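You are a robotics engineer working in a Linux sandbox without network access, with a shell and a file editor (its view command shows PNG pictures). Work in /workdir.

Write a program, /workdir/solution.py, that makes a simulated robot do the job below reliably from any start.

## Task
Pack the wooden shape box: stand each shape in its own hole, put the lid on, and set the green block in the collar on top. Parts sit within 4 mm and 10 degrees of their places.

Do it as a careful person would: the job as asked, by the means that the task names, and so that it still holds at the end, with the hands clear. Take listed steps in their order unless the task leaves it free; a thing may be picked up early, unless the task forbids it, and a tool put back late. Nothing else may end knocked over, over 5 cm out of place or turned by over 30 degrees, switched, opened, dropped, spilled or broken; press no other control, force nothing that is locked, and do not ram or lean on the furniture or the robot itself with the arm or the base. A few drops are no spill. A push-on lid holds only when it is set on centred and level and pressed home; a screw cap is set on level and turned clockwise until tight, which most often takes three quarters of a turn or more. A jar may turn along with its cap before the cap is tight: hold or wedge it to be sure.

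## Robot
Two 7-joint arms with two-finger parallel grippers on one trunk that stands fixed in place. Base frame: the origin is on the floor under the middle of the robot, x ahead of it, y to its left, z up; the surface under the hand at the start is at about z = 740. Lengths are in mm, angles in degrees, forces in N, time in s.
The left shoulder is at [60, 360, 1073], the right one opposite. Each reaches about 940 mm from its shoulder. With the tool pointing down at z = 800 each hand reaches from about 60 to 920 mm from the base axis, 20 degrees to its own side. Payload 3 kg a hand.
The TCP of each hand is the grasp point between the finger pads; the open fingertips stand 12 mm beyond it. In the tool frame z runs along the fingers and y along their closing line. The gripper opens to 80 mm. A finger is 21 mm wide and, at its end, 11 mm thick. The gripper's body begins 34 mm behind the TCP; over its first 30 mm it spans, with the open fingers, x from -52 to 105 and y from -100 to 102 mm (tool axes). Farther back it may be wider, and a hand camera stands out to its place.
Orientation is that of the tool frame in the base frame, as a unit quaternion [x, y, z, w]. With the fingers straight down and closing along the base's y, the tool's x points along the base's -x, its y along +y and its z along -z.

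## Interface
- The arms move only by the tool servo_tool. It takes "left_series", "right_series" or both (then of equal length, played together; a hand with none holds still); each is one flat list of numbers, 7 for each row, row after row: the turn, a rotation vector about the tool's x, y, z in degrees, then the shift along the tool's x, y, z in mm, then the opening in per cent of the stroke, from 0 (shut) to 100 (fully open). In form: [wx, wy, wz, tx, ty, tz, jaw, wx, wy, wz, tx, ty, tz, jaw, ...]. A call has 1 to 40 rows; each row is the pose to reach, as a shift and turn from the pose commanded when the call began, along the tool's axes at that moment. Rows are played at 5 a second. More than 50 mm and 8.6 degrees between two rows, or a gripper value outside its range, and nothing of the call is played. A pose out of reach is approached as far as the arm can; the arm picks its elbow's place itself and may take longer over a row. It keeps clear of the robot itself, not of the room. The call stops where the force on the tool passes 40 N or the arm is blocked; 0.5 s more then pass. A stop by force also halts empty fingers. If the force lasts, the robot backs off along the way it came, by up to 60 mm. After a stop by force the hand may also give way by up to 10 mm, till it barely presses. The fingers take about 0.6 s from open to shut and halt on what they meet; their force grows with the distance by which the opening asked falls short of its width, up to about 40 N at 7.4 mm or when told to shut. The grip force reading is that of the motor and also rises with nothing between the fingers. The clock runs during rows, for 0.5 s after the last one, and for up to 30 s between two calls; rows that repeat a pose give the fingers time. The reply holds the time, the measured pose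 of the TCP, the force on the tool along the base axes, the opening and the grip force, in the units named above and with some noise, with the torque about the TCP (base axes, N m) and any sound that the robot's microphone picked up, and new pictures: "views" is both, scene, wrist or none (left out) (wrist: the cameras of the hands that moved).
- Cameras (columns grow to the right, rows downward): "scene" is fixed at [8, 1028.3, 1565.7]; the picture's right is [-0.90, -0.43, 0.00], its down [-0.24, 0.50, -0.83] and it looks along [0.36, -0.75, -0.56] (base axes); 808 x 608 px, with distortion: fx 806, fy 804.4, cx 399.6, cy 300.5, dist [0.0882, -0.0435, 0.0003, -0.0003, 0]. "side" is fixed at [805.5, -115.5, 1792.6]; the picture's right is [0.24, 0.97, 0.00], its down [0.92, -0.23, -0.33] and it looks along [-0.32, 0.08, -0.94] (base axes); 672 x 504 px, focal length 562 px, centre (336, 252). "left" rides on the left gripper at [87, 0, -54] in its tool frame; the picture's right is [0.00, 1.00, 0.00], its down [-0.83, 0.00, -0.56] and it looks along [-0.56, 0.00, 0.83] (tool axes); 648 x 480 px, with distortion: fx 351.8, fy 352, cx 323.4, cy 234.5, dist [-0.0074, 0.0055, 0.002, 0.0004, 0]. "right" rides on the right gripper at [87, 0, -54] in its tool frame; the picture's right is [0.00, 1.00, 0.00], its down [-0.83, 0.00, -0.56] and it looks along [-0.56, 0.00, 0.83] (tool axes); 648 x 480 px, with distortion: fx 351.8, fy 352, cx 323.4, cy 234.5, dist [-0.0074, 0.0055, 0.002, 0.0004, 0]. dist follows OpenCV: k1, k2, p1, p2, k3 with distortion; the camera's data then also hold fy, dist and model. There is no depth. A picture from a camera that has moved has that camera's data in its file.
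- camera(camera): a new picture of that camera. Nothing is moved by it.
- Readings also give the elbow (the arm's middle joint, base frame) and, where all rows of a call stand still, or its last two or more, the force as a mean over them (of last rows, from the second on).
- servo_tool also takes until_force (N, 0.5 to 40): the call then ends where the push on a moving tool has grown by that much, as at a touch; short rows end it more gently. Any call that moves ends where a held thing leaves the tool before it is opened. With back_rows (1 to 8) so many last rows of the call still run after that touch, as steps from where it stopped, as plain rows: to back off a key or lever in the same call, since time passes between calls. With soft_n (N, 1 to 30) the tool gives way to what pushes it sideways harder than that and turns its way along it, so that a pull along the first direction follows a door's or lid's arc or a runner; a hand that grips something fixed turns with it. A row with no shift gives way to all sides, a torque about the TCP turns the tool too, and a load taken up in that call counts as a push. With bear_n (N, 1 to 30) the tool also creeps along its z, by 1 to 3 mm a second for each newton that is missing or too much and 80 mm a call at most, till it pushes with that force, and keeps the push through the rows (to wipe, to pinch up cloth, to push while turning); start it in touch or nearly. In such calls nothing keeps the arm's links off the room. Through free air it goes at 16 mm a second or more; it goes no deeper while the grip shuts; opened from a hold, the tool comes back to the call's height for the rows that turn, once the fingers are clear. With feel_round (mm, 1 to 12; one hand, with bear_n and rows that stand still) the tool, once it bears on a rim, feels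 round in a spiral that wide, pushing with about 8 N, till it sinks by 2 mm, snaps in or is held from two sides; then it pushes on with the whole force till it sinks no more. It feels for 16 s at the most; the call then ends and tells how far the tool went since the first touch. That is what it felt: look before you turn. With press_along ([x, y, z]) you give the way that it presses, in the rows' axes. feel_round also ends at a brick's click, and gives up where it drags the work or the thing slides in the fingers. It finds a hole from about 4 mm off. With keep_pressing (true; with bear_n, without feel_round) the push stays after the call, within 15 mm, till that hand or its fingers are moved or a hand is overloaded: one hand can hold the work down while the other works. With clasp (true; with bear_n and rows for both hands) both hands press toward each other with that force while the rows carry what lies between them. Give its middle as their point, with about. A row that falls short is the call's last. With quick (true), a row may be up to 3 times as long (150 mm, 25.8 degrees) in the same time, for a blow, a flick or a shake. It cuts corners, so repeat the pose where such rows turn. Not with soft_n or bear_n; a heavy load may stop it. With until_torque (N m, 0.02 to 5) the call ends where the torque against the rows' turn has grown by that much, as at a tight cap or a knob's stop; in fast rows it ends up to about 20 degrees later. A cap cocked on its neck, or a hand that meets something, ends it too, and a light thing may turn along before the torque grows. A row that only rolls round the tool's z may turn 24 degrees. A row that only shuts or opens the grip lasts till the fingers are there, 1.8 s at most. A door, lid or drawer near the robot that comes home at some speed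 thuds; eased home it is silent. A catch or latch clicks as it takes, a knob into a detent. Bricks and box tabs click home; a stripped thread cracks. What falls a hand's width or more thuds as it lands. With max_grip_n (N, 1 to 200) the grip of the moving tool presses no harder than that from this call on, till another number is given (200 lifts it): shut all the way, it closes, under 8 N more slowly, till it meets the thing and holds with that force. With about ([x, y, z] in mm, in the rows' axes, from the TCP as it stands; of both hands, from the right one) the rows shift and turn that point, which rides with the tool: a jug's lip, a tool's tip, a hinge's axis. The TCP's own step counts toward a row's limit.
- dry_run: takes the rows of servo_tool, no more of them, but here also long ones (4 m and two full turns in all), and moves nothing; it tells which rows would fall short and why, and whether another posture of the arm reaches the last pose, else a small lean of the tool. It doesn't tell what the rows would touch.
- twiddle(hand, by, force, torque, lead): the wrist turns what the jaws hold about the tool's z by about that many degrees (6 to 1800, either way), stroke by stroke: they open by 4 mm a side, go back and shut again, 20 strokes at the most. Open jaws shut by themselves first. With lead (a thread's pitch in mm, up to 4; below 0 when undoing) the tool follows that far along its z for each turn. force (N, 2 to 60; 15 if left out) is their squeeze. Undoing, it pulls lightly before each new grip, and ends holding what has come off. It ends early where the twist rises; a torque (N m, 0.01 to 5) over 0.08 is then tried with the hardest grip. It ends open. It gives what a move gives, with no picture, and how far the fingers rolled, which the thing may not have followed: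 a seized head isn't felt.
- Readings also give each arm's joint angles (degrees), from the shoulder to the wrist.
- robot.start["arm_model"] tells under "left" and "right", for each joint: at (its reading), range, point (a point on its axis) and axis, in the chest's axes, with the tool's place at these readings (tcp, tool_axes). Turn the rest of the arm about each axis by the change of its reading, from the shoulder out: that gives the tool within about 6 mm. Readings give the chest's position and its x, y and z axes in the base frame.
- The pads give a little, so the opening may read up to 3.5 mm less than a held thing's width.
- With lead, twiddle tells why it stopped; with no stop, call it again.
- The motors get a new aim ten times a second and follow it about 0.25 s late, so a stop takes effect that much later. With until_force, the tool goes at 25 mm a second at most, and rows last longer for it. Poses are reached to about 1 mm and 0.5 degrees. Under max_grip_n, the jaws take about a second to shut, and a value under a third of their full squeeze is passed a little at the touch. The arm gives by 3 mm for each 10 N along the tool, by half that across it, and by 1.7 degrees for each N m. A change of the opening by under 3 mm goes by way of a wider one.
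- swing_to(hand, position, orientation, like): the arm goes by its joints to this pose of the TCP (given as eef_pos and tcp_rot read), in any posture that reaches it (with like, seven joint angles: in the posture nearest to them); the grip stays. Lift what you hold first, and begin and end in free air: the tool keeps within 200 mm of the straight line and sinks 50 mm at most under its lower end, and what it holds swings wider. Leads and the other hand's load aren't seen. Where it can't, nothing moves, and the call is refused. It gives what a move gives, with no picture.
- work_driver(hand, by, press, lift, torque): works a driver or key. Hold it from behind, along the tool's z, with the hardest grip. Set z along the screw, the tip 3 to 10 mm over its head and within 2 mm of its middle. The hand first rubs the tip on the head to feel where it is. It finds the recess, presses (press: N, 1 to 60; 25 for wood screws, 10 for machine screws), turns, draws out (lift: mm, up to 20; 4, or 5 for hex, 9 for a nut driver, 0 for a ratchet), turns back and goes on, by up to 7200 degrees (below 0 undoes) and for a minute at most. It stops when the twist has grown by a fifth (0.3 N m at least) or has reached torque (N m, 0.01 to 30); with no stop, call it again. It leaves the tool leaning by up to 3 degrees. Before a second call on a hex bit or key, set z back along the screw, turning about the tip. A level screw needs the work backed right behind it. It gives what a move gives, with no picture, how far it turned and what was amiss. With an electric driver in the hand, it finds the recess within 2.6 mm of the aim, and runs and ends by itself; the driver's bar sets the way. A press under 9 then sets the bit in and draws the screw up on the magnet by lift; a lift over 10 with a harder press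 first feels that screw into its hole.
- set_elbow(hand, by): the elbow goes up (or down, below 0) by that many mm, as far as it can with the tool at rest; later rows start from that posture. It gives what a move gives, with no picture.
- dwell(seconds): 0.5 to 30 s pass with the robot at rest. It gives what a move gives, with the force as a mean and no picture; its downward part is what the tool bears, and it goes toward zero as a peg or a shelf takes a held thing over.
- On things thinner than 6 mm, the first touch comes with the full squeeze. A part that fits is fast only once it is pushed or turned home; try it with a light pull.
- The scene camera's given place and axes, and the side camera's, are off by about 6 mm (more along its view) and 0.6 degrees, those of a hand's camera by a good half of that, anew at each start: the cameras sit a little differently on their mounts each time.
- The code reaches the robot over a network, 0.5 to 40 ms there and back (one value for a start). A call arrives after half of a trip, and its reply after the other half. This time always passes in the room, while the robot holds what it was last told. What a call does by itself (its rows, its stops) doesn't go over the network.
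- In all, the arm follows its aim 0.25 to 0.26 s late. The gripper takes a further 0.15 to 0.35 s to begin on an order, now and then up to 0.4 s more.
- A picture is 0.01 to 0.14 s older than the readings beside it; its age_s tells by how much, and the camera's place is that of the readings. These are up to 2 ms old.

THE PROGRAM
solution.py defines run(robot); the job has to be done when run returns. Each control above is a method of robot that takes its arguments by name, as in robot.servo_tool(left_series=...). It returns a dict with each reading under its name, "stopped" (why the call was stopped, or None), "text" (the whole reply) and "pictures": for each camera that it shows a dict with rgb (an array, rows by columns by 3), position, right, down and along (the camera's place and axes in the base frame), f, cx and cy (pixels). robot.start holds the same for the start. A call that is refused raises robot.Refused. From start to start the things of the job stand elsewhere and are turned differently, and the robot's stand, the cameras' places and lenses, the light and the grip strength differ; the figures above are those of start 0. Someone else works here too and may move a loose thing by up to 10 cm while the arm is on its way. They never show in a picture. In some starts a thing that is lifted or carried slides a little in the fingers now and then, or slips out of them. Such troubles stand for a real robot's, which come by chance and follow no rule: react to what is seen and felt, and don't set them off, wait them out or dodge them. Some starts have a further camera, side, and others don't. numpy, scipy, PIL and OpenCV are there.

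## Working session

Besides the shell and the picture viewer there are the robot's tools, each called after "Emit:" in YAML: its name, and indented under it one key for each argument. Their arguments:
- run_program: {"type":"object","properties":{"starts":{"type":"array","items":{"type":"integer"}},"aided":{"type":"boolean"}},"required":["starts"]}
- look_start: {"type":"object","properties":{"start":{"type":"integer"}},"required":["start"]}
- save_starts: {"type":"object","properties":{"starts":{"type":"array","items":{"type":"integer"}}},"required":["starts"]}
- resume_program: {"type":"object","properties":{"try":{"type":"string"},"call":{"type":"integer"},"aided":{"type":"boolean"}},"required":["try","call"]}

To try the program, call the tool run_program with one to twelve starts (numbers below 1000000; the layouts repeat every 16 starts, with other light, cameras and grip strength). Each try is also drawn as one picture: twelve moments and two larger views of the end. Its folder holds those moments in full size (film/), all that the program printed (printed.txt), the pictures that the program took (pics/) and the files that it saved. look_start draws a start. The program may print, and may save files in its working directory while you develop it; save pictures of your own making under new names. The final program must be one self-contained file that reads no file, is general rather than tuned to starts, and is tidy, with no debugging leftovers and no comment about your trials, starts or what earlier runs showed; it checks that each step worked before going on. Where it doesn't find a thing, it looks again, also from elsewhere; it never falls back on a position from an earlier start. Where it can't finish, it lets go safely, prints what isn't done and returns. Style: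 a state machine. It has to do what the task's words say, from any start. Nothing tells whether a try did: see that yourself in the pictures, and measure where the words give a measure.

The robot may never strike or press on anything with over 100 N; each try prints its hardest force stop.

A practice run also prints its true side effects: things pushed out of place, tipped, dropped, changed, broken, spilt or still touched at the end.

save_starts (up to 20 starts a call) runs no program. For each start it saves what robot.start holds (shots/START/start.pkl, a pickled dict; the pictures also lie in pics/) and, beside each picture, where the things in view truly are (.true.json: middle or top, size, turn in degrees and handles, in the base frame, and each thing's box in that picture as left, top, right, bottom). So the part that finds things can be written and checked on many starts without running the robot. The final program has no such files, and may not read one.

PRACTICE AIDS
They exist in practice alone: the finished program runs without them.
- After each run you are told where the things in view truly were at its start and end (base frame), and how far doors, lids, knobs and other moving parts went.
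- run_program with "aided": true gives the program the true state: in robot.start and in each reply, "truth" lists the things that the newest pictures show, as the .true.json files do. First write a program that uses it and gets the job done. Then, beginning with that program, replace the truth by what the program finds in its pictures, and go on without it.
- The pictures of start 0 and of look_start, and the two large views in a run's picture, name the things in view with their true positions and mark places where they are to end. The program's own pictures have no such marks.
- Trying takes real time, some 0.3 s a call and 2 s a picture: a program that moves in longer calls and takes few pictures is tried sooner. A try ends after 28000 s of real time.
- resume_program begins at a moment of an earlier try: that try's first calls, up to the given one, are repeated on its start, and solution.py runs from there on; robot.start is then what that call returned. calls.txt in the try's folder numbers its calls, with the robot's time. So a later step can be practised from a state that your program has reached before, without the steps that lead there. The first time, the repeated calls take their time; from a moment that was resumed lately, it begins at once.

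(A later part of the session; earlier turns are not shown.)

View /workdir/v/a.png

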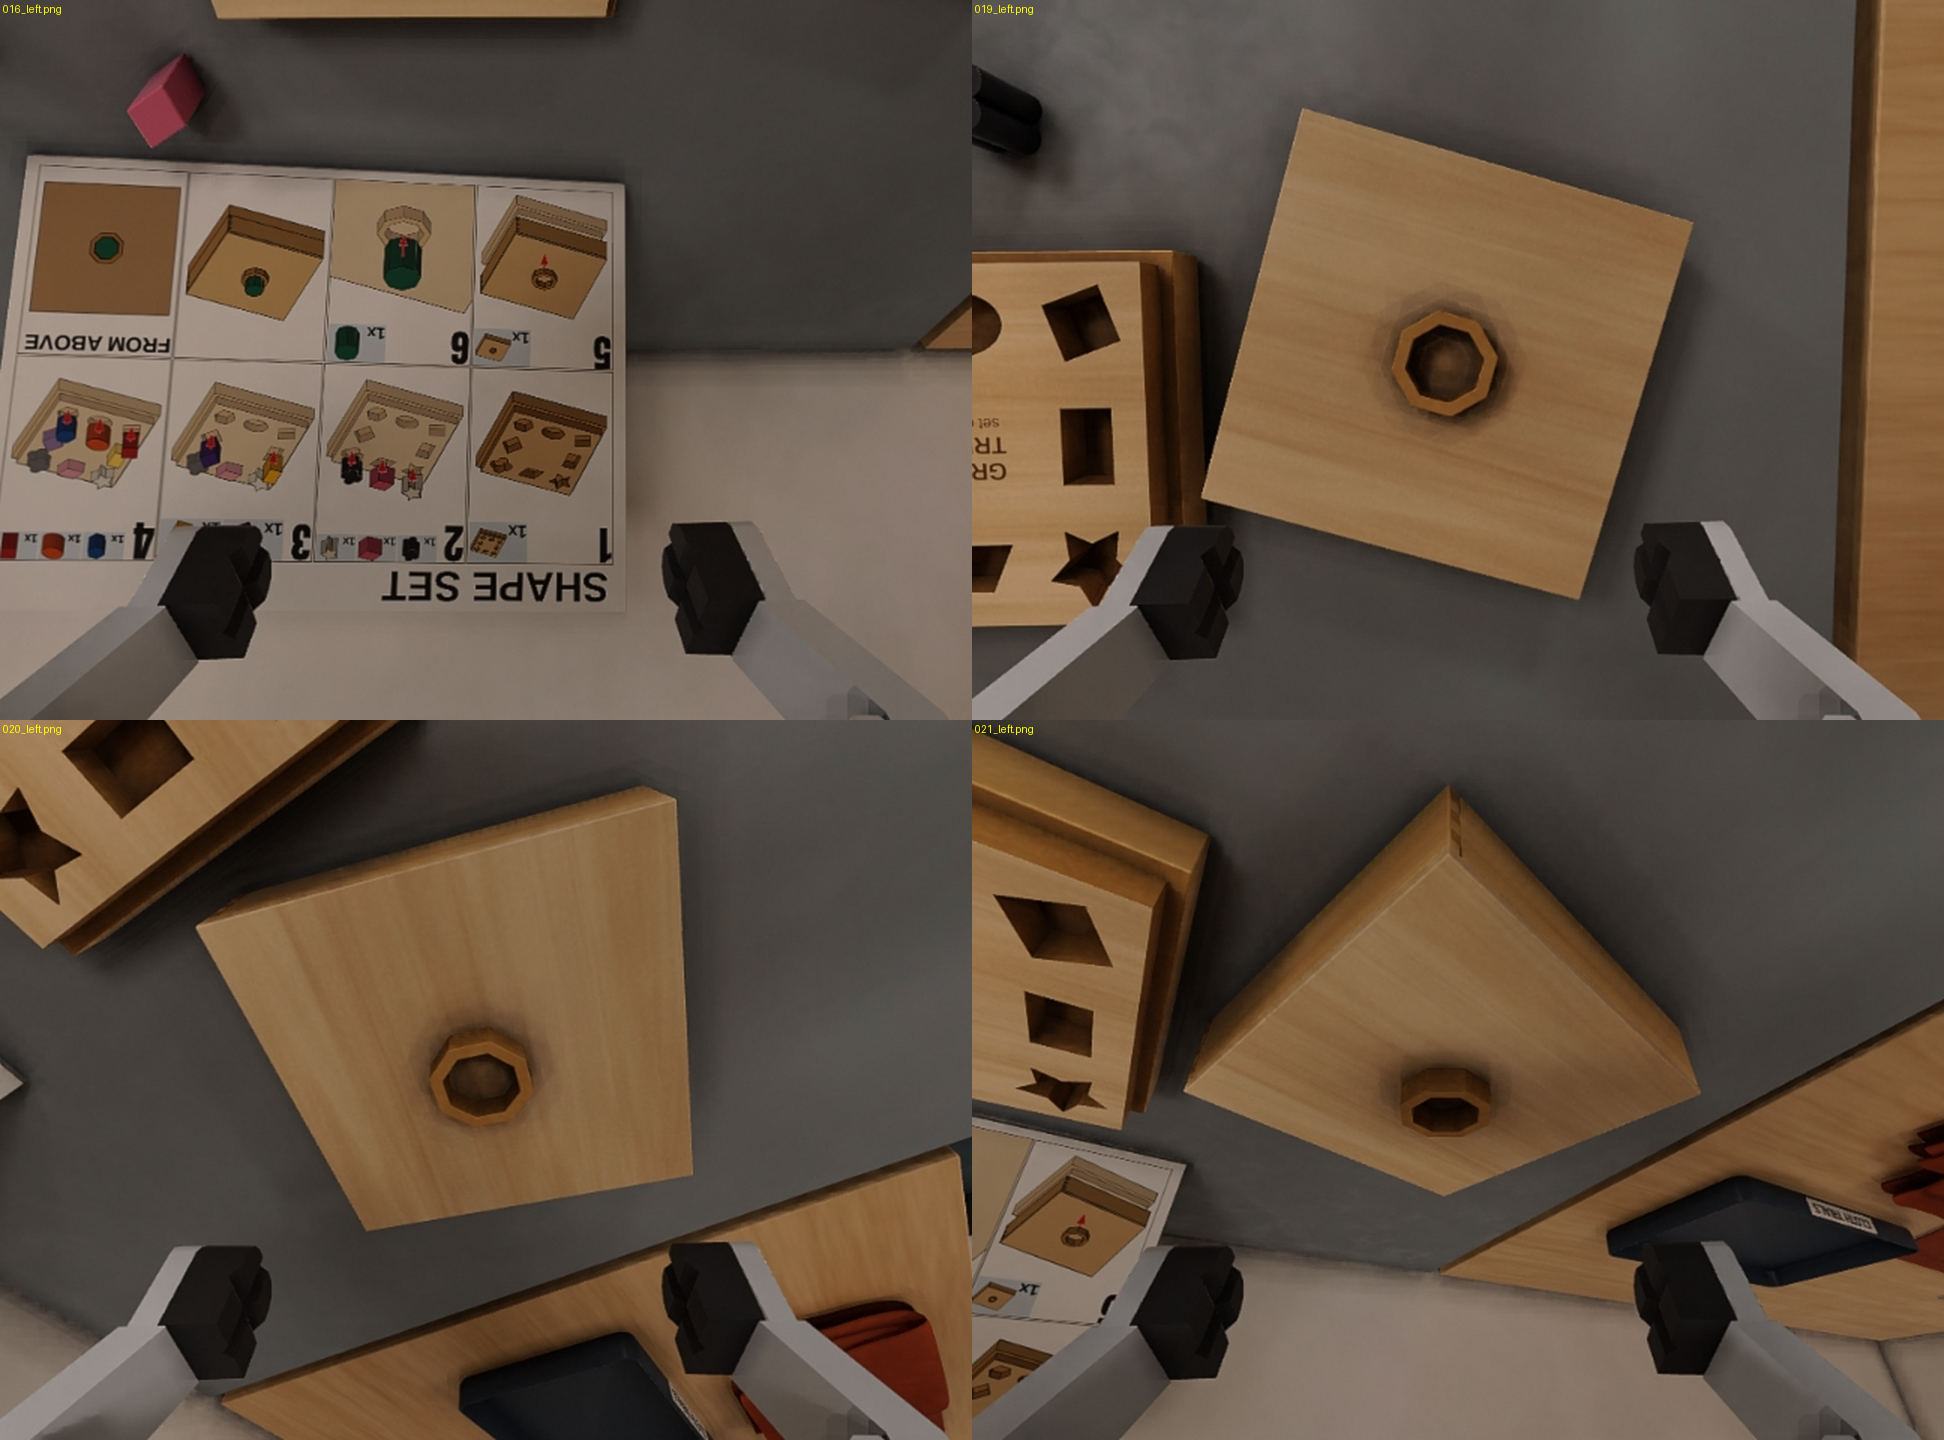

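View /workdir/v/b.png

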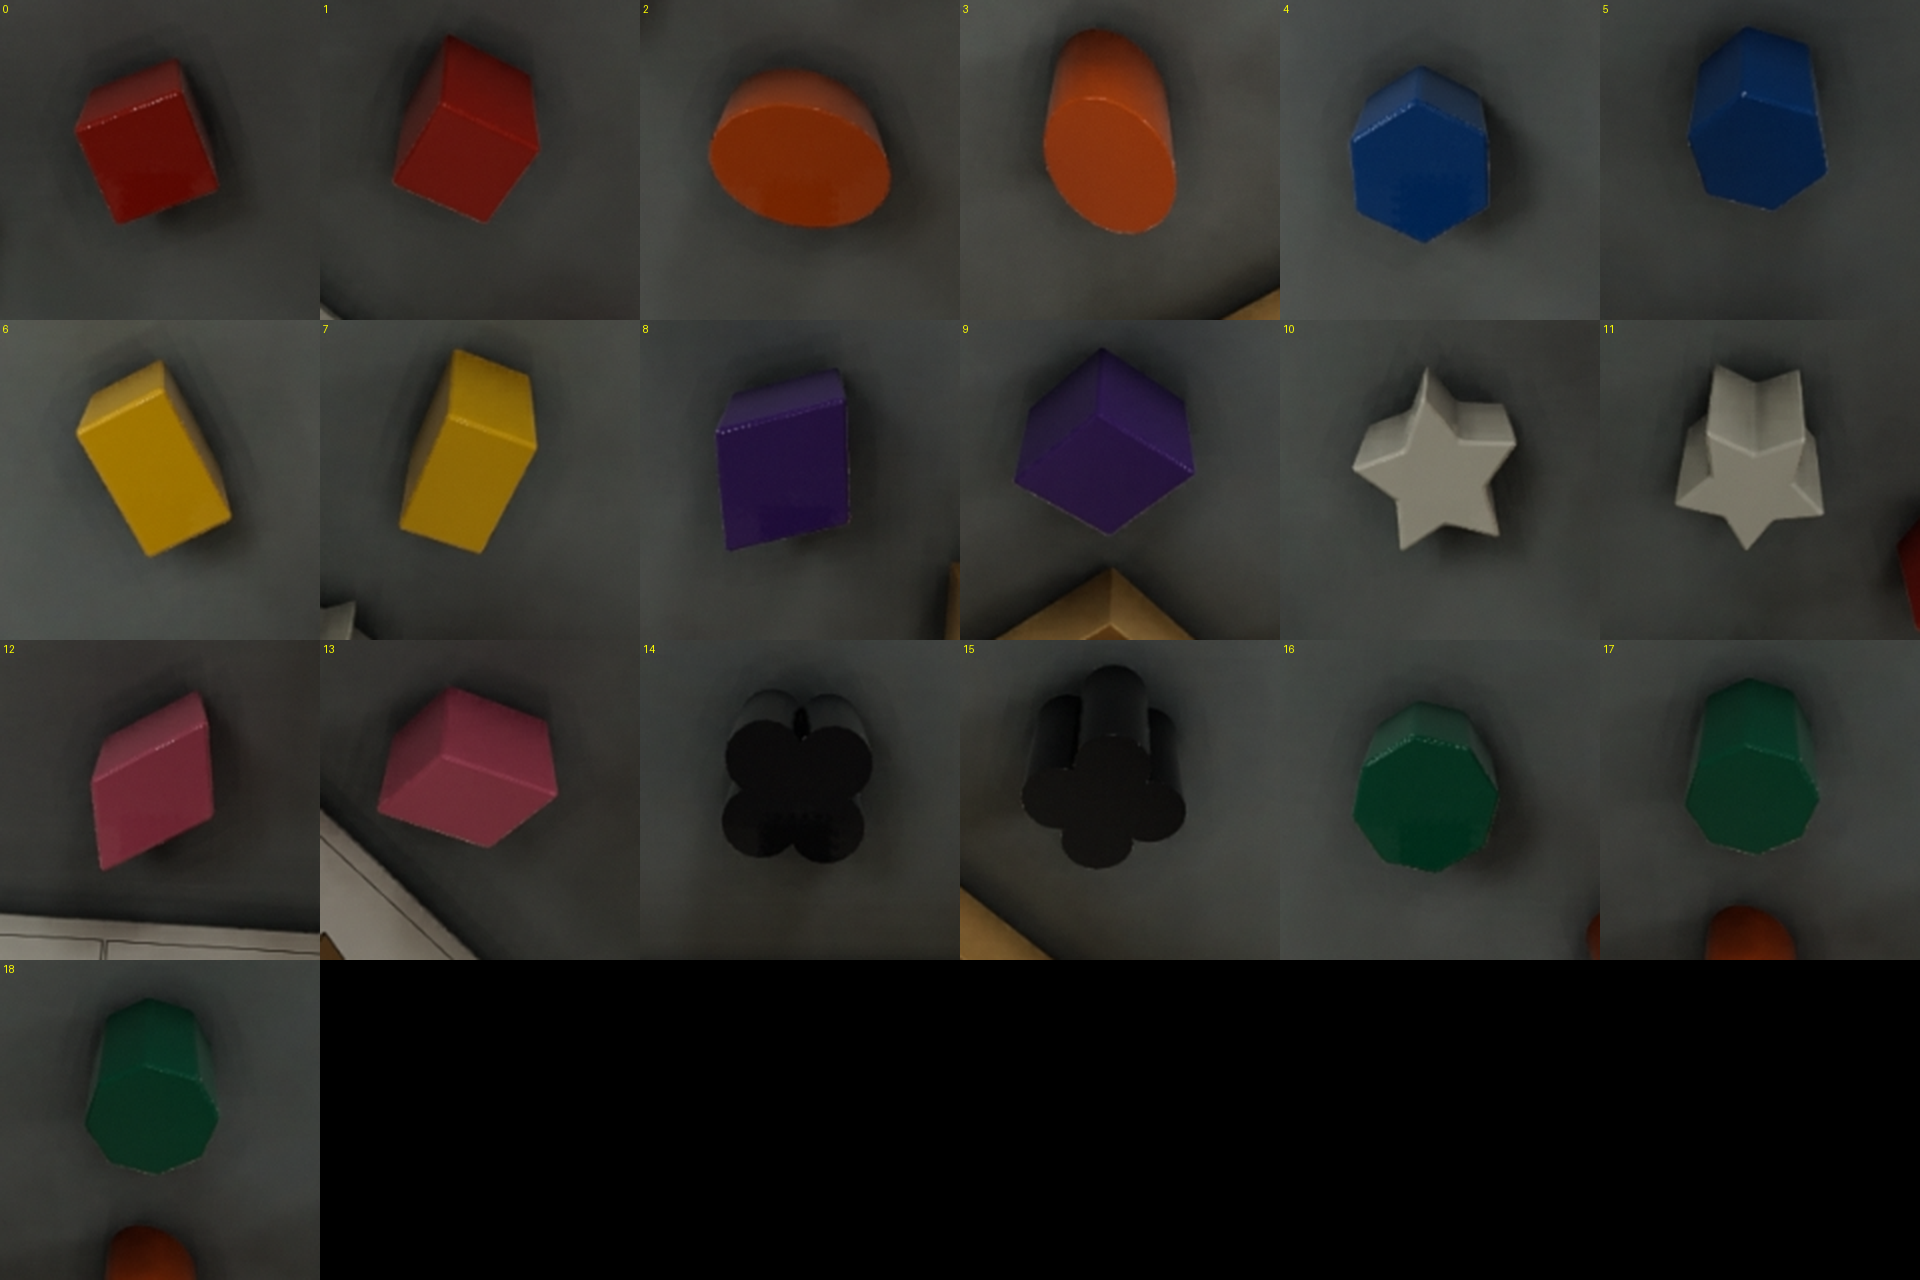

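```bash
cd /workdir; cat > t1.py <<'EOF'
import pickle,numpy as np,cv2
from scipy.spatial.transform import Rotation as Rot
np.set_printoptions(precision=4,suppress=True,linewidth=200)
log=pickle.load(open('runs/002_start0/log.pkl','rb'))
for h,r in log[::2]:
    P=r['pictures'][h]; p=np.array(r[h+'_eef_pos']);R=Rot.from_quat(r[h+'_tcp_rot']).as_matrix()
    C=np.stack([P['right'],P['down'],P['along']],1)
    print(h,R.T@(P['position']-p),Rot.from_matrix(R.T@C).as_euler('zxy',degrees=True),P['age_s'])
for s in range(16):
    r=pickle.load(open(f'shots/{s}/start.pkl','rb'))
    for h in ('left','right'):
        P=r['pictures'][h]; p=np.array(r[h+'_eef_pos']);R=Rot.from_quat(r[h+'_tcp_rot']).as_matrix()
        C=np.stack([P['right'],P['down'],P['along']],1)
        print(s,h,R.T@(P['position']-p),Rot.from_matrix(R.T@C).as_euler('zxy',degrees=True),P['f'],P['cx'],P['cy'],P['dist'], np.array(r['arm_model'][h]['tcp'])+[0,0,1073]-p)
EOF
python3 t1.py
```

```text
right [ 86.2018  -0.8276 -53.1   ] [ 90.0775   0.0402 -34.2367] 0.028
left [ 86.286    0.7212 -53.5173] [ 89.9621   0.0574 -34.1702] 0.033
left [ 86.8779   0.0055 -53.2823] [ 89.9809  -0.0247 -34.1325] 0.046
left [ 85.7991   0.5916 -53.4074] [ 89.9307   0.0306 -34.2126] 0.04
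left [ 86.4782   0.8402 -53.4213] [ 90.076    0.0329 -34.2743] 0.034
left [ 86.7963   0.5753 -53.5788] [ 89.9845   0.0575 -34.2094] 0.025
left [ 86.3741   0.6331 -53.5623] [ 90.0501   0.0638 -34.1796] 0.052
left [ 86.5112   0.9139 -53.5834] [ 89.9926   0.0931 -34.282 ] 0.022
right [ 86.3782  -0.8999 -53.0319] [ 90.0395  -0.0149 -34.2646] 0.026
right [ 86.1412  -1.0542 -53.032 ] [ 90.0366  -0.0393 -34.1649] 0.029
right [ 86.3371  -0.972  -53.2537] [ 90.0214   0.0378 -34.2983] 0.023
right [ 86.2207  -0.9146 -53.3307] [ 90.0045   0.028  -34.1423] 0.051
right [ 86.3222  -0.6425 -53.1571] [ 89.9835   0.0855 -34.3005] 0.044
right [ 86.4455  -0.9138 -53.2008] [ 89.9829   0.0234 -34.1918] 0.048
right [ 85.8918  -0.8565 -53.455 ] [ 89.9996  -0.0108 -34.1374] 0.052
right [ 86.1812  -1.0141 -53.4001] [ 89.9906  -0.0249 -34.2152] 0.046
right [ 86.5188  -1.1858 -53.3441] [ 89.9898  -0.0792 -34.2752] 0.05
0 left [ 86.6   0.3 -53.7] [ 89.9723  -0.0332 -34.2542] 351.8 323.4 234.5 [-0.0074  0.0055  0.002   0.0004  0.    ] [ 0.  -0.2  0.1]
0 right [ 86.2  -1.2 -53.1] [ 89.9872  -0.0134 -34.2081] 351.8 323.4 234.5 [-0.0074  0.0055  0.002   0.0004  0.    ] [-0.2 -0.3 -0.1]
1 left [ 87.1  -0.2 -53.5] [ 90.0063  -0.0512 -34.1922] 351.8 323.4 234.5 [-0.0074  0.0055  0.002   0.0004  0.    ] [-0.1 -0.3  0. ]
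1 right [ 85.9   0.  -53. ] [ 90.0175  -0.0383 -34.1716] 351.8 323.4 234.5 [-0.0074  0.0055  0.002   0.0004  0.    ] [ 0.  -0.1 -0.1]
2 left [ 86.4  -0.8 -53.3] [ 90.0325   0.0175 -34.1541] 351.8 323.4 234.5 [-0.0074  0.0055  0.002   0.0004  0.    ] [ 0.2 -0.3 -0.1]
2 right [ 87.    0.9 -53.2] [ 90.0422   0.0356 -34.1588] 351.8 323.4 234.5 [-0.0074  0.0055  0.002   0.0004  0.    ] [-0.3 -0.3  0.2]
3 left [ 86.5  -0.7 -53.3] [ 89.9285  -0.0447 -34.2621] 351.8 323.4 234.5 [-0.0074  0.0055  0.002   0.0004  0.    ] [ 0.1 -0.2  0. ]
3 right [ 86.9   1.1 -53.1] [ 89.9405  -0.0221 -34.2621] 351.8 323.4 234.5 [-0.0074  0.0055  0.002   0.0004  0.    ] [ 0.  -0.1  0.1]
4 left [ 86.5  -0.7 -53.5] [ 89.9359   0.005  -34.1048] 351.8 323.4 234.5 [-0.0074  0.0055  0.002   0.0004  0.    ] [-0.1  0.1  0. ]
4 right [ 87.2   1.1 -53.1] [ 89.9419   0.0134 -34.1302] 351.8 323.4 234.5 [-0.0074  0.0055  0.002   0.0004  0.    ] [0.  0.  0.1]
5 left [ 87.    0.3 -53.2] [ 89.9872  -0.0295 -34.1827] 351.8 323.4 234.5 [-0.0074  0.0055  0.002   0.0004  0.    ] [ 0.2 -0.3 -0.1]
5 right [ 86.   -0.5 -53.1] [ 89.9865  -0.0363 -34.1636] 351.8 323.4 234.5 [-0.0074  0.0055  0.002   0.0004  0.    ] [-0.3 -0.1  0.1]
6 left [ 86.   -0.1 -53.6] [ 89.9966  -0.0504 -34.2415] 351.8 323.4 234.5 [-0.0074  0.0055  0.002   0.0004  0.    ] [ 0.  -0.2  0. ]
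6 right [ 87.5  -0.2 -52.8] [ 90.0047  -0.0488 -34.2494] 351.8 323.4 234.5 [-0.0074  0.0055  0.002   0.0004  0.    ] [-0.1 -0.2 -0.2]
7 left [ 86.8   1.  -53.6] [ 90.015   -0.0209 -34.2701] 351.8 323.4 234.5 [-0.0074  0.0055  0.002   0.0004  0.    ] [-0.2  0.1  0.1]
7 right [ 86.2  -1.1 -52.8] [ 90.0053  -0.0173 -34.2335] 351.8 323.4 234.5 [-0.0074  0.0055  0.002   0.0004  0.    ] [ 0.1  0.  -0.1]
8 left [ 86.8  -0.7 -53.4] [ 89.9489  -0.0281 -34.2447] 351.8 323.4 234.5 [-0.0074  0.0055  0.002   0.0004  0.    ] [-0.1 -0.3 -0.1]
8 right [ 87.098    1.0742 -52.9   ] [ 90.028    0.0287 -34.2367] 351.8 323.4 234.5 [-0.0074  0.0055  0.002   0.0004  0.    ] [-0.3 -0.2 -0.1]
9 left [ 87.2  -0.4 -53.2] [ 90.034   -0.0369 -34.1414] 351.8 323.4 234.5 [-0.0074  0.0055  0.002   0.0004  0.    ] [ 0.1 -0.2 -0.1]
9 right [ 86.2   1.2 -52.8] [ 90.0236  -0.043  -34.1462] 351.8 323.4 234.5 [-0.0074  0.0055  0.002   0.0004  0.    ] [-0.2 -0.1 -0.1]
10 left [ 86.3  -0.6 -53.4] [ 89.9965  -0.0286 -34.2574] 351.8 323.4 234.5 [-0.0074  0.0055  0.002   0.0004  0.    ] [ 0.2 -0.1  0. ]
10 right [ 87.6   0.7 -53.1] [ 89.9941  -0.036  -34.2828] 351.8 323.4 234.5 [-0.0074  0.0055  0.002   0.0004  0.    ] [ 0.  -0.2  0.2]
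11 left [ 87.   -0.2 -53.3] [ 90.0748  -0.0395 -34.2781] 351.8 323.4 234.5 [-0.0074  0.0055  0.002   0.0004  0.    ] [ 0.2 -0.2  0. ]
11 right [ 85.6   0.1 -53.1] [ 90.0372  -0.0313 -34.2781] 351.8 323.4 234.5 [-0.0074  0.0055  0.002   0.0004  0.    ] [ 0.  -0.3  0.1]
12 left [ 86.5  -0.6 -53.5] [ 89.9136  -0.0456 -34.2748] 351.8 323.4 234.5 [-0.0074  0.0055  0.002   0.0004  0.    ] [ 0.1 -0.3 -0.1]
12 right [ 87.    0.4 -53.2] [ 89.9153  -0.0698 -34.2907] 351.8 323.4 234.5 [-0.0074  0.0055  0.002   0.0004  0.    ] [-0.2 -0.2  0. ]
13 left [ 87.4  -0.2 -53.3] [ 89.8925  -0.0359 -34.1541] 351.8 323.4 234.5 [-0.0074  0.0055  0.002   0.0004  0.    ] [-0.1 -0.1  0. ]
13 right [ 85.7   0.3 -53.2] [ 89.8977  -0.0343 -34.1715] 351.8 323.4 234.5 [-0.0074  0.0055  0.002   0.0004  0.    ] [-0.1 -0.3  0.1]
14 left [ 86.1  -0.5 -53.2] [ 89.9079   0.0342 -34.2495] 351.8 323.4 234.5 [-0.0074  0.0055  0.002   0.0004  0.    ] [ 0.1 -0.1 -0.2]
14 right [ 87.2   0.8 -53.4] [ 89.9019   0.0229 -34.2335] 351.8 323.4 234.5 [-0.0074  0.0055  0.002   0.0004  0.    ] [0.  0.1 0.1]
15 left [ 86.4  -0.7 -53.2] [ 89.918   -0.0725 -34.0968] 351.8 323.4 234.5 [-0.0074  0.0055  0.002   0.0004  0.    ] [ 0.3 -0.3 -0.2]
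15 right [ 87.1986   0.7744 -53.1   ] [ 89.9936  -0.0228 -34.1175] 351.8 323.4 234.5 [-0.0074  0.0055  0.002   0.0004  0.    ] [-0.1 -0.3  0. ]
```

```bash
cd /workdir; cat > t2.py <<'EOF'
import pickle,numpy as np,cv2
from scipy.spatial.transform import Rotation as Rot
np.set_printoptions(precision=3,suppress=True,linewidth=200)
log=pickle.load(open('runs/002_start0/log.pkl','rb'))
for hh in ('left','right'):
    A=[];b=[]
    for h,r in log:
        if h!=hh: continue
        P=r['pictures'][h]; p=np.array(r[h+'_eef_pos']);R=Rot.from_quat(r[h+'_tcp_rot']).as_matrix()
        C=np.stack([P['right'],P['down'],P['along']],1)
        R=C@Rot.from_euler('zxy',[90,0,-34.22],degrees=True).as_matrix().T
        A.append(np.c_[R,np.eye(3)]);b.append(P['position']-p)
    A=np.vstack(A);b=np.hstack(b);x=np.linalg.lstsq(A,b,rcond=None)[0]
    print(hh,x,(A@x-b).reshape(-1,3).std(0))
def proj(P,X):
    C=np.stack([P['right'],P['down'],P['along']],1)
    c=(X-P['position'])@C; x=c[...,0]/c[...,2];y=c[...,1]/c[...,2]
    k1,k2,p1,p2,k3=P['dist'];r2=x*x+y*y;g=1+k1*r2+k2*r2*r2
    return np.stack([P['cx']+P['f']*(x*g+2*p1*x*y+p2*(r2+2*x*x)),P['cy']+P['fy']*(y*g+p1*(r2+2*y*y)+2*p2*x*y)],-1)
P=log[2][1]['pictures']['left']
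s=np.arange(-110,110,0.2)
U,V=np.meshgrid(s,-s) # box frame: u=-Y , v=+X
X=np.stack([595+V,25-U,788+0*U],-1)
uv=proj(P,X).astype(np.float32)
im=cv2.remap(P['rgb'],uv[...,0],uv[...,1],cv2.INTER_CUBIC)
for k in range(50,1100,50):
    cv2.line(im,(k,0),(k,1100),(0,120,255) if k!=550 else (255,0,0),1);cv2.line(im,(0,k),(1100,k),(0,120,255) if k!=550 else (255,0,0),1)
cv2.imwrite('v/a.png',im[...,::-1])
EOF
python3 t2.py
```

```text
left [ 86.551   0.043 -53.934  -0.02    0.529  -0.476] [0.098 0.143 0.143]
right [ 86.616   0.05  -52.906   0.42   -0.993   0.235] [0.16  0.147 0.141]
```

View /workdir/v/a.png

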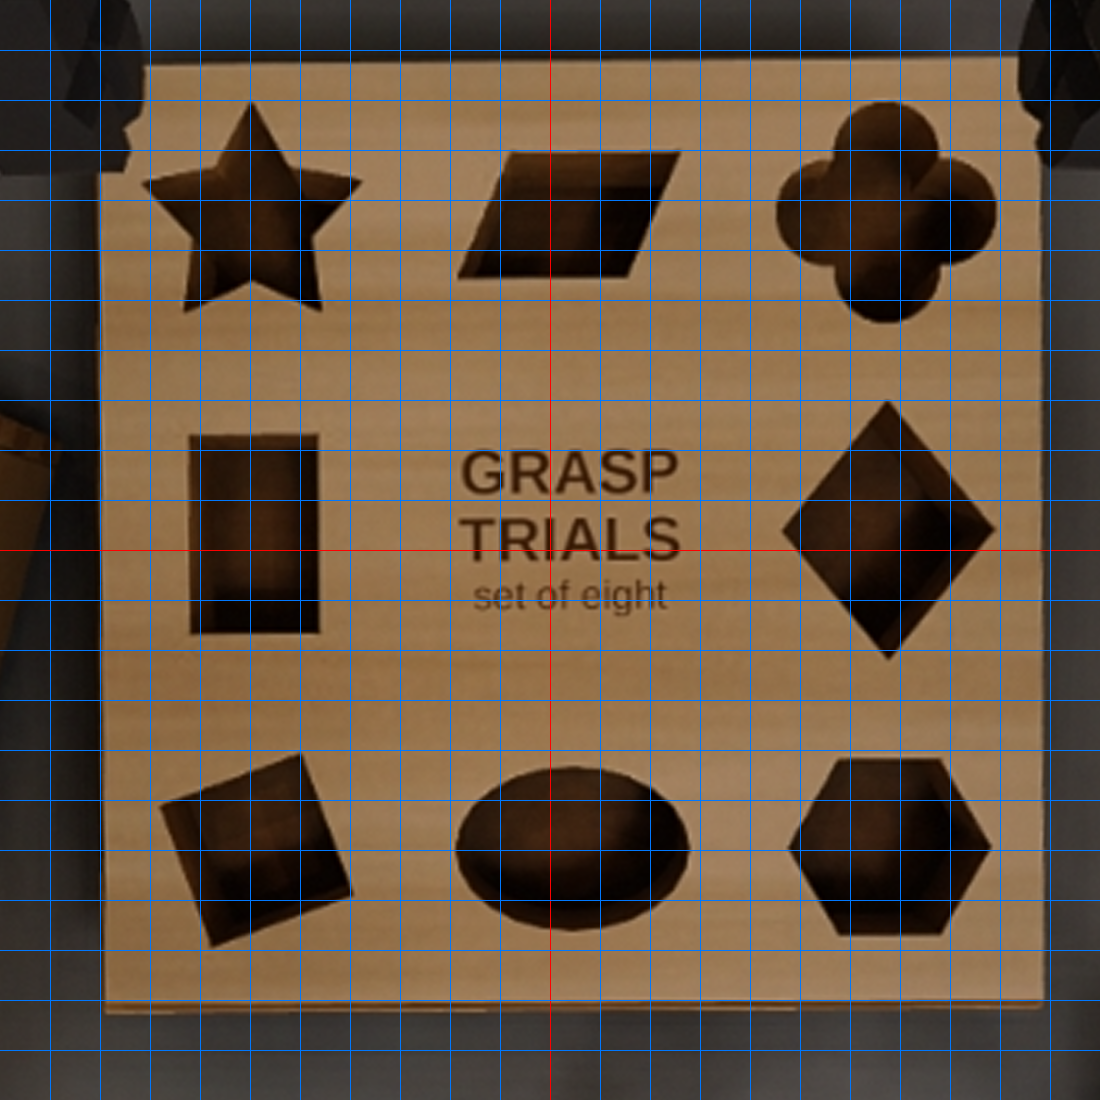

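```bash
cd /workdir; cat > glib.py <<'EOF'
import pickle,numpy as np,cv2
from scipy.spatial.transform import Rotation as Rot
from scipy.optimize import least_squares
from scipy.ndimage import map_coordinates, gaussian_filter1d
np.set_printoptions(precision=3,suppress=True,linewidth=200)
def campose(P,cal):
    C=np.stack([P['right'],P['down'],P['along']],1)
    u,_,vt=np.linalg.svd(C);C=u@vt
    return P['position']+C@cal[:3], C@Rot.from_rotvec(np.radians(cal[3:6])).as_matrix()
def proj(P,X,cal=np.zeros(6)):
    o,C=campose(P,cal)
    c=(X-o)@C; x=c[...,0]/c[...,2];y=c[...,1]/c[...,2]
    k1,k2,p1,p2,k3=P['dist'];
    s=1;dx=dy=0
    if len(cal)>6: s=1+cal[6]/100;dx,dy=cal[7:9];k1=k1+cal[9]/100
    r2=x*x+y*y;g=1+k1*r2+k2*r2*r2
    return np.stack([P['cx']+dx+s*P['f']*(x*g+2*p1*x*y+p2*(r2+2*x*x)),P['cy']+dy+s*P['fy']*(y*g+p1*(r2+2*y*y)+2*p2*x*y)],-1)
def rot2(a):
    a=np.radians(a);return np.array([[np.cos(a),-np.sin(a)],[np.sin(a),np.cos(a)]])
def samp(poly,n,m=0.15):
    poly=np.array(poly,float);q=np.roll(poly,-1,0);t=np.linspace(m,1-m,n) if n>1 else np.array([.5])
    P=(poly[:,None]+(q-poly)[:,None]*t[None,:,None]).reshape(-1,2)
    T=np.repeat((q-poly)/np.linalg.norm(q-poly,axis=1)[:,None],n,0)
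    return P,T
def ngon(n,R,a0=0): a=np.radians(a0+360*np.arange(n)/n);return np.c_[R*np.cos(a),R*np.sin(a)]
def rect(a,b): return np.array([[a,-b],[a,b],[-a,b],[-a,-b]])/2
def star(R,r):
    o=np.empty((10,2));o[::2]=ngon(5,R,90);o[1::2]=ngon(5,r,126);return o
def clov(d,r,span=80,n=9):
    P=[];T=[]
    for k in range(4):
        a=np.radians(90*k+np.linspace(-span,span,n));c=ngon(4,d)[k]
        P.append(c+r*np.c_[np.cos(a),np.sin(a)]);T.append(np.c_[-np.sin(a),np.cos(a)])
    return np.vstack(P),np.vstack(T)
def oval(a,b,n=40):
    t=np.arange(n)*2*np.pi/n;T=np.c_[-a*np.sin(t),b*np.cos(t)]
    return np.c_[a*np.cos(t),b*np.sin(t)],T/np.linalg.norm(T,axis=1)[:,None]
def edges(img,uv,n,rng,sign=0):
    s=np.arange(-rng-2,rng+2.01,.25)
    q=uv[:,None]+n[:,None]*s[None,:,None]
    pr=cv2.remap(img.astype(np.float32),q[...,0].astype(np.float32),q[...,1].astype(np.float32),cv2.INTER_CUBIC)
    g=gaussian_filter1d(pr,3,axis=1,order=1)*4
    m=np.linalg.norm(g,axis=2) if not sign else sign*g.sum(2)
    m=m[:,7:-7];s=s[7:-7]
    k=m[:,1:-1].argmax(1)+1;i=np.arange(len(k))
    a,b,c=m[i,k-1],m[i,k],m[i,k+1]
    ok=(b>a)&(b>c)&(b>3)&(uv[:,0]>5)&(uv[:,0]<642)&(uv[:,1]>5)&(uv[:,1]<474)
    return s[k]+.25*.5*(a-c)/np.where(ok,a-2*b+c,1),ok
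def fit(views,model,x0,sig,ranges=(12,6,3,2,2),sign=0,verbose=True):
    "model(x,i)->pts3,tan3,cal,mask"
    x=np.array(x0,float);x0=x.copy()
    for rng in ranges:
        obs=[]
        for i,P in enumerate(views):
            X,T,cal,mask=model(x,i);uv=proj(P,X,cal);t=proj(P,X+T*.1,cal)-uv;t/=np.linalg.norm(t,axis=1)[:,None]
            n=np.c_[t[:,1],-t[:,0]];d,ok=edges(P['rgb'],uv,n,rng,sign)
            obs.append((uv+n*d[:,None],n,ok&mask))
        def res(x):
            r=[]
            for i,(P,(q,n,ok)) in enumerate(zip(views,obs)):
                X,T,cal,_=model(x,i);r.append(((proj(P,X,cal)-q)*n).sum(1)[ok])
            return np.hstack(r+[(x-x0)/sig*.2])
        s=least_squares(res,x,loss='cauchy',f_scale=max(.25,rng/8));x=s.x
    k=0
    if verbose:
        for q,n,ok in obs:
            r=s.fun[k:k+ok.sum()];k+=ok.sum();print('%d:%.2f'%(ok.sum(),1.48*np.median(abs(r))),end=' ')
        print()
    return x,obs
EOF
cat > t3.py <<'EOF'
from glib import *
log=pickle.load(open('runs/002_start0/log.pkl','rb'))
views=[log[i][1]['pictures']['left'] for i in range(1,10)]
names='tx ty tz rx ry rz f cx cy k1 bx by bz yaw pu pv sq sqa oa ob hex ra rb da db sR sr pb ph ps cd cr top'.split()
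x0=[0]*10+[595,25,788,-90,64,64,30,20,23.5,16.5,20.2,26,40,21.4,26,23.5,13,34,25,10.6,11.7,10.5,190]
def model(x,i):
    d=dict(zip(names,x));g=type('o',(),d)
    H=[(-1,-1,samp(rect(g.sq,g.sq)@rot2(g.sqa).T,8)),(0,-1,oval(g.oa,g.ob)),(1,-1,samp(ngon(6,g.hex),6)),(-1,0,samp(rect(g.ra,g.rb),8)),
       (1,0,samp([[g.da,0],[0,g.db],[-g.da,0],[0,-g.db]],8)),(-1,1,samp(star(g.sR,g.sr),4,.25)),
       (0,1,samp(rect(g.pb,g.ph)+np.array([[-1,0],[1,0],[1,0],[-1,0]])*g.ps/2,8)),(1,1,clov(g.cd,g.cr)),(0,0,samp(rect(g.top,g.top),12))]
    P=np.vstack([p+[a*g.pu,b*g.pv] for a,b,(p,t) in H]);T=np.vstack([t*(1 if (a or b) else -1) for a,b,(p,t) in H])
    R=rot2(g.yaw);P=P@R.T+[g.bx,g.by];T=T@R.T
    return np.c_[P,0*P[:,0]+g.bz],np.c_[T,0*T[:,0]],x[:10],np.ones(len(P),bool)
for lens in (1e-4,3):
    sig=np.array([5]*3+[1]*3+[lens]*4+[5]*4+[2]*19)
    x,obs=fit(views,model,x0,sig,sign=-1)
    print({n:round(float(v),2) for n,v in zip(names,x)})
    if lens<1: np.save('calL.npy',x[:6])
EOF
python3 t3.py
```

```text
328:0.21 328:0.17 328:0.10 328:0.11 328:0.25 328:0.23 328:0.15 328:0.16 328:0.10 
{'tx': 3.13, 'ty': -2.85, 'tz': -3.03, 'rx': 0.2, 'ry': 0.45, 'rz': 0.27, 'f': 0.0, 'cx': -0.0, 'cy': -0.0, 'k1': -0.0, 'bx': 595.04, 'by': 25.8, 'bz': 787.85, 'yaw': -89.87, 'pu': 64.13, 'pv': 64.14, 'sq': 30.77, 'sqa': 20.06, 'oa': 23.57, 'ob': 16.6, 'hex': 20.56, 'ra': 26.34, 'rb': 40.36, 'da': 21.51, 'db': 26.37, 'sR': 23.95, 'sr': 12.77, 'pb': 34.54, 'ph': 25.33, 'ps': 11.03, 'cd': 11.54, 'cr': 10.73, 'top': 190.44}
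328:0.17 328:0.17 328:0.10 328:0.10 328:0.23 328:0.23 328:0.16 328:0.18 328:0.11 
{'tx': 2.92, 'ty': -2.94, 'tz': -3.34, 'rx': 0.19, 'ry': 0.36, 'rz': 0.28, 'f': 0.18, 'cx': -0.93, 'cy': -0.11, 'k1': -0.12, 'bx': 595.04, 'by': 25.81, 'bz': 787.84, 'yaw': -89.87, 'pu': 64.12, 'pv': 64.13, 'sq': 30.76, 'sqa': 20.05, 'oa': 23.57, 'ob': 16.6, 'hex': 20.57, 'ra': 26.33, 'rb': 40.34, 'da': 21.52, 'db': 26.36, 'sR': 23.94, 'sr': 12.76, 'pb': 34.52, 'ph': 25.33, 'ps': 11.03, 'cd': 11.54, 'cr': 10.73, 'top': 190.42}
```

```bash
cd /workdir; cat > ex_common.py <<'EOF'
import numpy as np, pickle, time, os
from scipy.spatial.transform import Rotation as Rot
np.set_printoptions(precision=2,suppress=True,linewidth=200)
DOWN=np.diag([-1.,1,-1])
def ori(yaw,pitch=0,roll=0):
    return Rot.from_euler('z',yaw,degrees=True).as_matrix()@DOWN@Rot.from_euler('yx',[pitch,roll],degrees=True).as_matrix()
class X:
    def __init__(s,robot):
        s.robot=robot;s.r=robot.start;s.log=[];s.cmd={h:s.pose(h) for h in('left','right')};s.jaw={'left':100,'right':100}
    def pose(s,h): return np.array(s.r[h+'_eef_pos']),Rot.from_quat(s.r[h+'_tcp_rot']).as_matrix()
    def rows(s,h,p,R,jaw=100,hold=2,step=40):
        p0,R0=s.cmd[h]; d=R0.T@(np.array(p)-p0); w=np.degrees(Rot.from_matrix(R0.T@R).as_rotvec())
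        n=int(max(1,np.ceil(np.linalg.norm(d)/step),np.ceil(np.linalg.norm(w)/8)))
        o=[]
        for i in list(range(1,n+1))+[n]*hold: o+=list(w*i/n)+list(d*i/n)+[jaw]
        return [float(v) for v in o]
    def go(s,h,p,R=None,jaw=None,views='none',tag='',hold=2,step=40,**kw):
        if R is None: R=s.cmd[h][1]
        if p is None: p=s.cmd[h][0]
        if jaw is not None: s.jaw[h]=jaw
        p=np.array(p,float)
        r=s.robot.servo_tool(**{h+'_series':s.rows(h,p,R,s.jaw[h],hold,step)},views=views,**kw); s.r=r; s.log.append((h,r,tag))
        p1,R1=s.pose(h)
        print(len(s.log)-1,tag,h,p1,'err',p1-p,np.degrees(Rot.from_matrix(R1@R.T).as_rotvec()),r['stopped'],'F',r[h+'_contact_force'],r.get(h+'_mean force'),'w',r[h+'_grip_width'],r[h+'_grip_force'],r['clock'])
        s.cmd[h]=(p,R)
        if r['stopped']: s.cmd[h]=(p1,R); print(r['text'])
        return r
    def look(s,h,at,dist,yaw,pitch,jaw=100,tag=''):
        R=ori(yaw,pitch)
        cam=np.array(at)-dist*(R@np.array([-.563,0,.826]))
        s.go(h,cam-R@np.array([87,0,-54.]),R,jaw,views='wrist',tag=tag)
    def truth(s,n):
        return [t for t in s.r['truth'] if t['name']==n][0]
    def save(s): pickle.dump(s.log,open('log.pkl','wb'))
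EOF
cat ex_common.py > solution.py; cat >> solution.py <<'EOF'
def run(robot):
    x=X(robot);B=[595,25,788]
    try:
        x.go('left',[400,450,1000],ori(0))
        for yaw,pitch in[(0,0),(80,10),(-60,10),(0,30)]: x.look('right',B,220,yaw,pitch,tag='calR')
        for name,(px,py),yaw,w,hole,pyaw in[('oval',(557,-177),75,31,(-64,0),90),('rect',(619,-369),28,24,(0,64),0),('star',(720,-335),-8,39,(64,64),18),('clover',(414,21),-5,36,(64,-64),45)]:
            x.go('right',[px,py,880],ori(yaw),jaw=(w+16)/.8,views='wrist',tag=name+' above')
            x.go('right',[px,py,810],views='wrist',tag=name+' pre')
            x.go('right',[px,py,777],views='wrist',tag=name+' low',until_force=8)
            x.go('right',None,jaw=0,views='wrist',tag=name+' shut',max_grip_n=20)
            x.go('right',[px,py,860],views='wrist',tag=name+' up')
            H=np.array([595+hole[0],25+hole[1],832.])
            x.go('right',H+[0,0,25],ori(pyaw),views='wrist',tag=name+' over')
            x.go('right',H,views='wrist',tag=name+' hover')
            for k in range(2):
                x.go('right',x.cmd['right'][0]+H-x.pose('right')[0],tag='corr')
            x.go('right',x.cmd['right'][0]-[0,0,35],until_force=6,step=3,views='wrist',tag=name+' in')
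            x.go('right',None,tag='still')
            if x.pose('right')[0][2]>815:
                r=x.go('right',None,tag='feel',bear_n=10,feel_round=5,views='wrist');print(r['text'])
                x.cmd['right']=x.pose('right')
            x.go('right',None,jaw=(w+8)/.8,views='wrist',tag=name+' open')
            x.go('right',x.cmd['right'][0]+[0,0,80],views='wrist',tag=name+' done')
            print(x.truth({'rect':'rectangle'}.get(name,name)+' shape'))
        x.go('right',[400,-400,1000],ori(0))
        x.go('left',[552,275,900],ori(-16),jaw=85,views='wrist',tag='lid above')
        x.go('left',[552,275,830],views='wrist',tag='lid pre')
        x.go('left',[552,275,803],views='wrist',tag='lid low',until_force=8)
        x.go('left',None,jaw=0,views='wrist',tag='lid shut',max_grip_n=200)
        x.go('left',[552,275,890],views='wrist',tag='lid up')
        x.go('left',[595,25,890],ori(0),views='both',tag='lid over')
        x.go('left',[595,25,860],views='both',tag='lid hover')
        x.go('left',[595,25,820],until_force=8,step=3,views='both',tag='lid in')
        x.go('left',None,jaw=80,views='wrist',tag='lid open')
        x.go('left',[595,25,920],views='wrist',tag='lid done')
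        x.go('left',[400,400,1000],ori(0))
        x.go('right',[450,-60,1000],ori(0),jaw=100)
        # left camera looks along -y at the right gripper
        R=ori(-90,-50)
        x.go('left',[450,330,960],ori(-90,0))
        x.go('left',[450,230,960],R,views='wrist',tag='grip')
        for yaw,jaw in[(45,100),(90,100),(90,40),(135,40),(180,40),(-45,40),(-90,40)]:
            if yaw==-45: x.go('right',None,ori(60))
            x.go('right',None,ori(yaw),jaw=jaw)
            x.go('left',None,views='wrist',tag='grip')
    finally: x.save()
EOF
```

```text
(no output)
```

Emit:
run_program:
  starts: [0]
  aided: true

```text
start 0: the program ran to its end; ended at 186 s after 90 calls; force stops 0; side effects: none; picture: runs/003_start0/film.png
truly, at the start (base frame, mm): square shape middle [697.0, -255.0, 760.0], turned -159.0 degrees; oval shape middle [557.0, -177.0, 760.0], turned 165.0 degrees; hexagon shape middle [357.0, -227.0, 760.0], turned -118.0 degrees; rectangle shape middle [619.0, -369.0, 760.0], turned 118.0 degrees; diamond shape middle [452.0, -127.0, 760.0], turned 143.0 degrees; star shape middle [720.0, -335.0, 760.0], turned 172.0 degrees; parallelogram shape middle [747.0, -131.0, 760.0], turned -62.0 degrees; clover shape middle [414.0, 21.0, 760.0], turned -5.0 degrees; shape box lid middle [552.0, 275.0, 772.0], turned -106.0 degrees; top block middle [497.0, -248.0, 760.0], turned -58.0 degrees; shape box middle [595.0, 25.0, 764.0], turned -90.0 degrees; face plate middle [565.0, -565.0, 748.0], turned -89.0 degrees; battery pack middle [710.0, -480.0, 749.0], turned -84.0 degrees; rumble motor middle [695.0, -555.0, 751.0], turned -90.0 degrees; tennis ball middle [798.0, -440.0, 777.0], turned 78.0 degrees; odds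 dish middle [798.0, -440.0, 753.0], turned 78.0 degrees
truly, at the end (base frame, mm): square shape middle [697.0, -255.0, 760.0], turned -159.0 degrees; oval shape middle [532.0, 25.0, 790.0], turned 179.0 degrees; hexagon shape middle [357.0, -227.0, 760.0], turned -118.0 degrees; rectangle shape middle [596.0, 90.0, 790.0], turned 90.0 degrees; diamond shape middle [452.0, -127.0, 760.0], turned 143.0 degrees; star shape middle [659.0, 88.0, 790.0], turned -160.0 degrees; parallelogram shape middle [747.0, -131.0, 760.0], turned -62.0 degrees; clover shape middle [659.0, -39.0, 790.0], turned 45.0 degrees; shape box lid middle [593.0, 25.0, 802.0], turned -90.0 degrees; top block middle [497.0, -248.0, 760.0], turned -58.0 degrees; shape box middle [595.0, 25.0, 764.0], turned -90.0 degrees
-3.2  2.1  1.9] [-0.11  0.11  0.11] None F [1.1, 0.5, -0.3] [-0.79, 0.72, 0.19] w 64.0 0.1 147.9
72  right [450.8 -59.7 996. ] err [ 0.8  0.3 -4. ] [-0.11 -0.34  0.34] None F [0.0, 0.0, 0.2] [0.05, 0.92, 0.2] w 79.5 0.1 150.6
73  left [449.5 330.2 960.4] err [-0.5  0.2  0.4] [ 0.16  0.   -0.  ] None F [-0.3, 0.3, 0.3] [0.49, 0.11, -0.02] w 64.0 0.1 153.9
74 grip left [447.7 230.1 959.9] err [-2.3  0.1 -0.1] [-0.12  0.11  0.04] None F [0.0, 0.7, -0.2] [0.09, -0.33, -0.27] w 64.0 0.2 156.2
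75  right [449.  -57.2 997.1] err [-1.   2.8 -2.9] [-0.29 -0.49  0.28] None F [-0.3, 0.1, 0.4] [-0.03, 0.09, 0.27] w 79.5 0.1 158.4
76 grip left [447.5 230.1 959.9] err [-2.5  0.1 -0.1] [ 0.06  0.07 -0.03] None F [-0.4, -0.8, 0.1] [0.12, -0.05, -0.03] w 64.0 0.0 159.5
77  right [447.8 -57.3 997.5] err [-2.2  2.7 -2.5] [ 0.08 -0.57  0.16] None F [0.1, 0.1, -0.6] [-0.01, -0.17, 0.03] w 79.5 0.1 161.6
78 grip left [447.5 230.1 959.9] err [-2.5  0.1 -0.1] [ 0.06  0.07 -0.03] None F [0.2, 0.3, -0.5] [0.12, 0.11, -0.04] w 64.0 0.1 162.7
79  right [447.8 -57.3 997.5] err [-2.2  2.7 -2.5] [ 0.08 -0.57  0.16] None F [0.4, -0.4, 0.2] [-0.1, 0.03, 0.07] w 31.4 0.0 165.9
80 grip left [447.5 230.1 959.9] err [-2.5  0.1 -0.1] [ 0.06  0.07 -0.03] None F [0.0, -0.1, 0.4] [0.01, -0.06, -0.19] w 64.0 0.0 167.0
81  right [448.9 -58.1 997.4] err [-1.1  1.9 -2.6] [-0.03 -0.36  0.33] None F [-1.0, -0.6, -1.1] [-0.14, -0.29, 0.01] w 31.4 0.1 169.1
82 grip left [447.5 230.2 959.9] err [-2.5  0.2 -0.1] [ 0.06  0.07 -0.03] None F [0.6, 0.7, 0.3] [-0.15, -0.03, 0.04] w 64.0 0.1 170.2
83  right [449.8 -56.8 997.1] err [-0.2  3.2 -2.9] [-0.11 -0.46  0.34] None F [0.1, -0.6, -0.2] [0.14, -0.4, -0.22] w 31.4 0.1 172.4
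84 grip left [447.5 230.2 959.9] err [-2.5  0.2 -0.1] [ 0.06  0.07 -0.03] None F [0.1, 0.5, -0.1] [0.32, -0.07, -0.1] w 64.0 0.0 173.5
85  right [449.3 -56.9 996.8] err [-0.7  3.1 -3.2] [-0.2  -0.11  0.41] None F [0.9, 0.1, -0.3] [0.0, -0.07, -0.07] w 31.4 0.0 177.6
86  right [450.2 -56.3 997.3] err [ 0.2  3.7 -2.7] [-0.18 -0.42  0.44] None F [-0.6, 1.3, 0.0] [0.35, 0.3, 0.07] w 31.4 0.1 181.3
87 grip left [447.5 230.1 959.9] err [-2.5  0.1 -0.1] [ 0.06  0.07 -0.03] None F [0.7, 0.5, 1.1] [0.26, 0.05, -0.13] w 64.0 0.1 182.4
88  right [449.6 -56.8 997.1] err [-0.4  3.2 -2.9] [-0.16 -0.    0.4 ] None F [0.1, 0.6, -0.3] [-0.1, 0.14, -0.08] w 31.4 0.1 184.8
89 grip left [447.5 230.1 959.9] err [-2.5  0.1 -0.1] [ 0.06  0.07 -0.03] None F [0.8, -0.1, -0.4] [0.19, -0.25, -0.06] w 64.0 0.1 186.0
```

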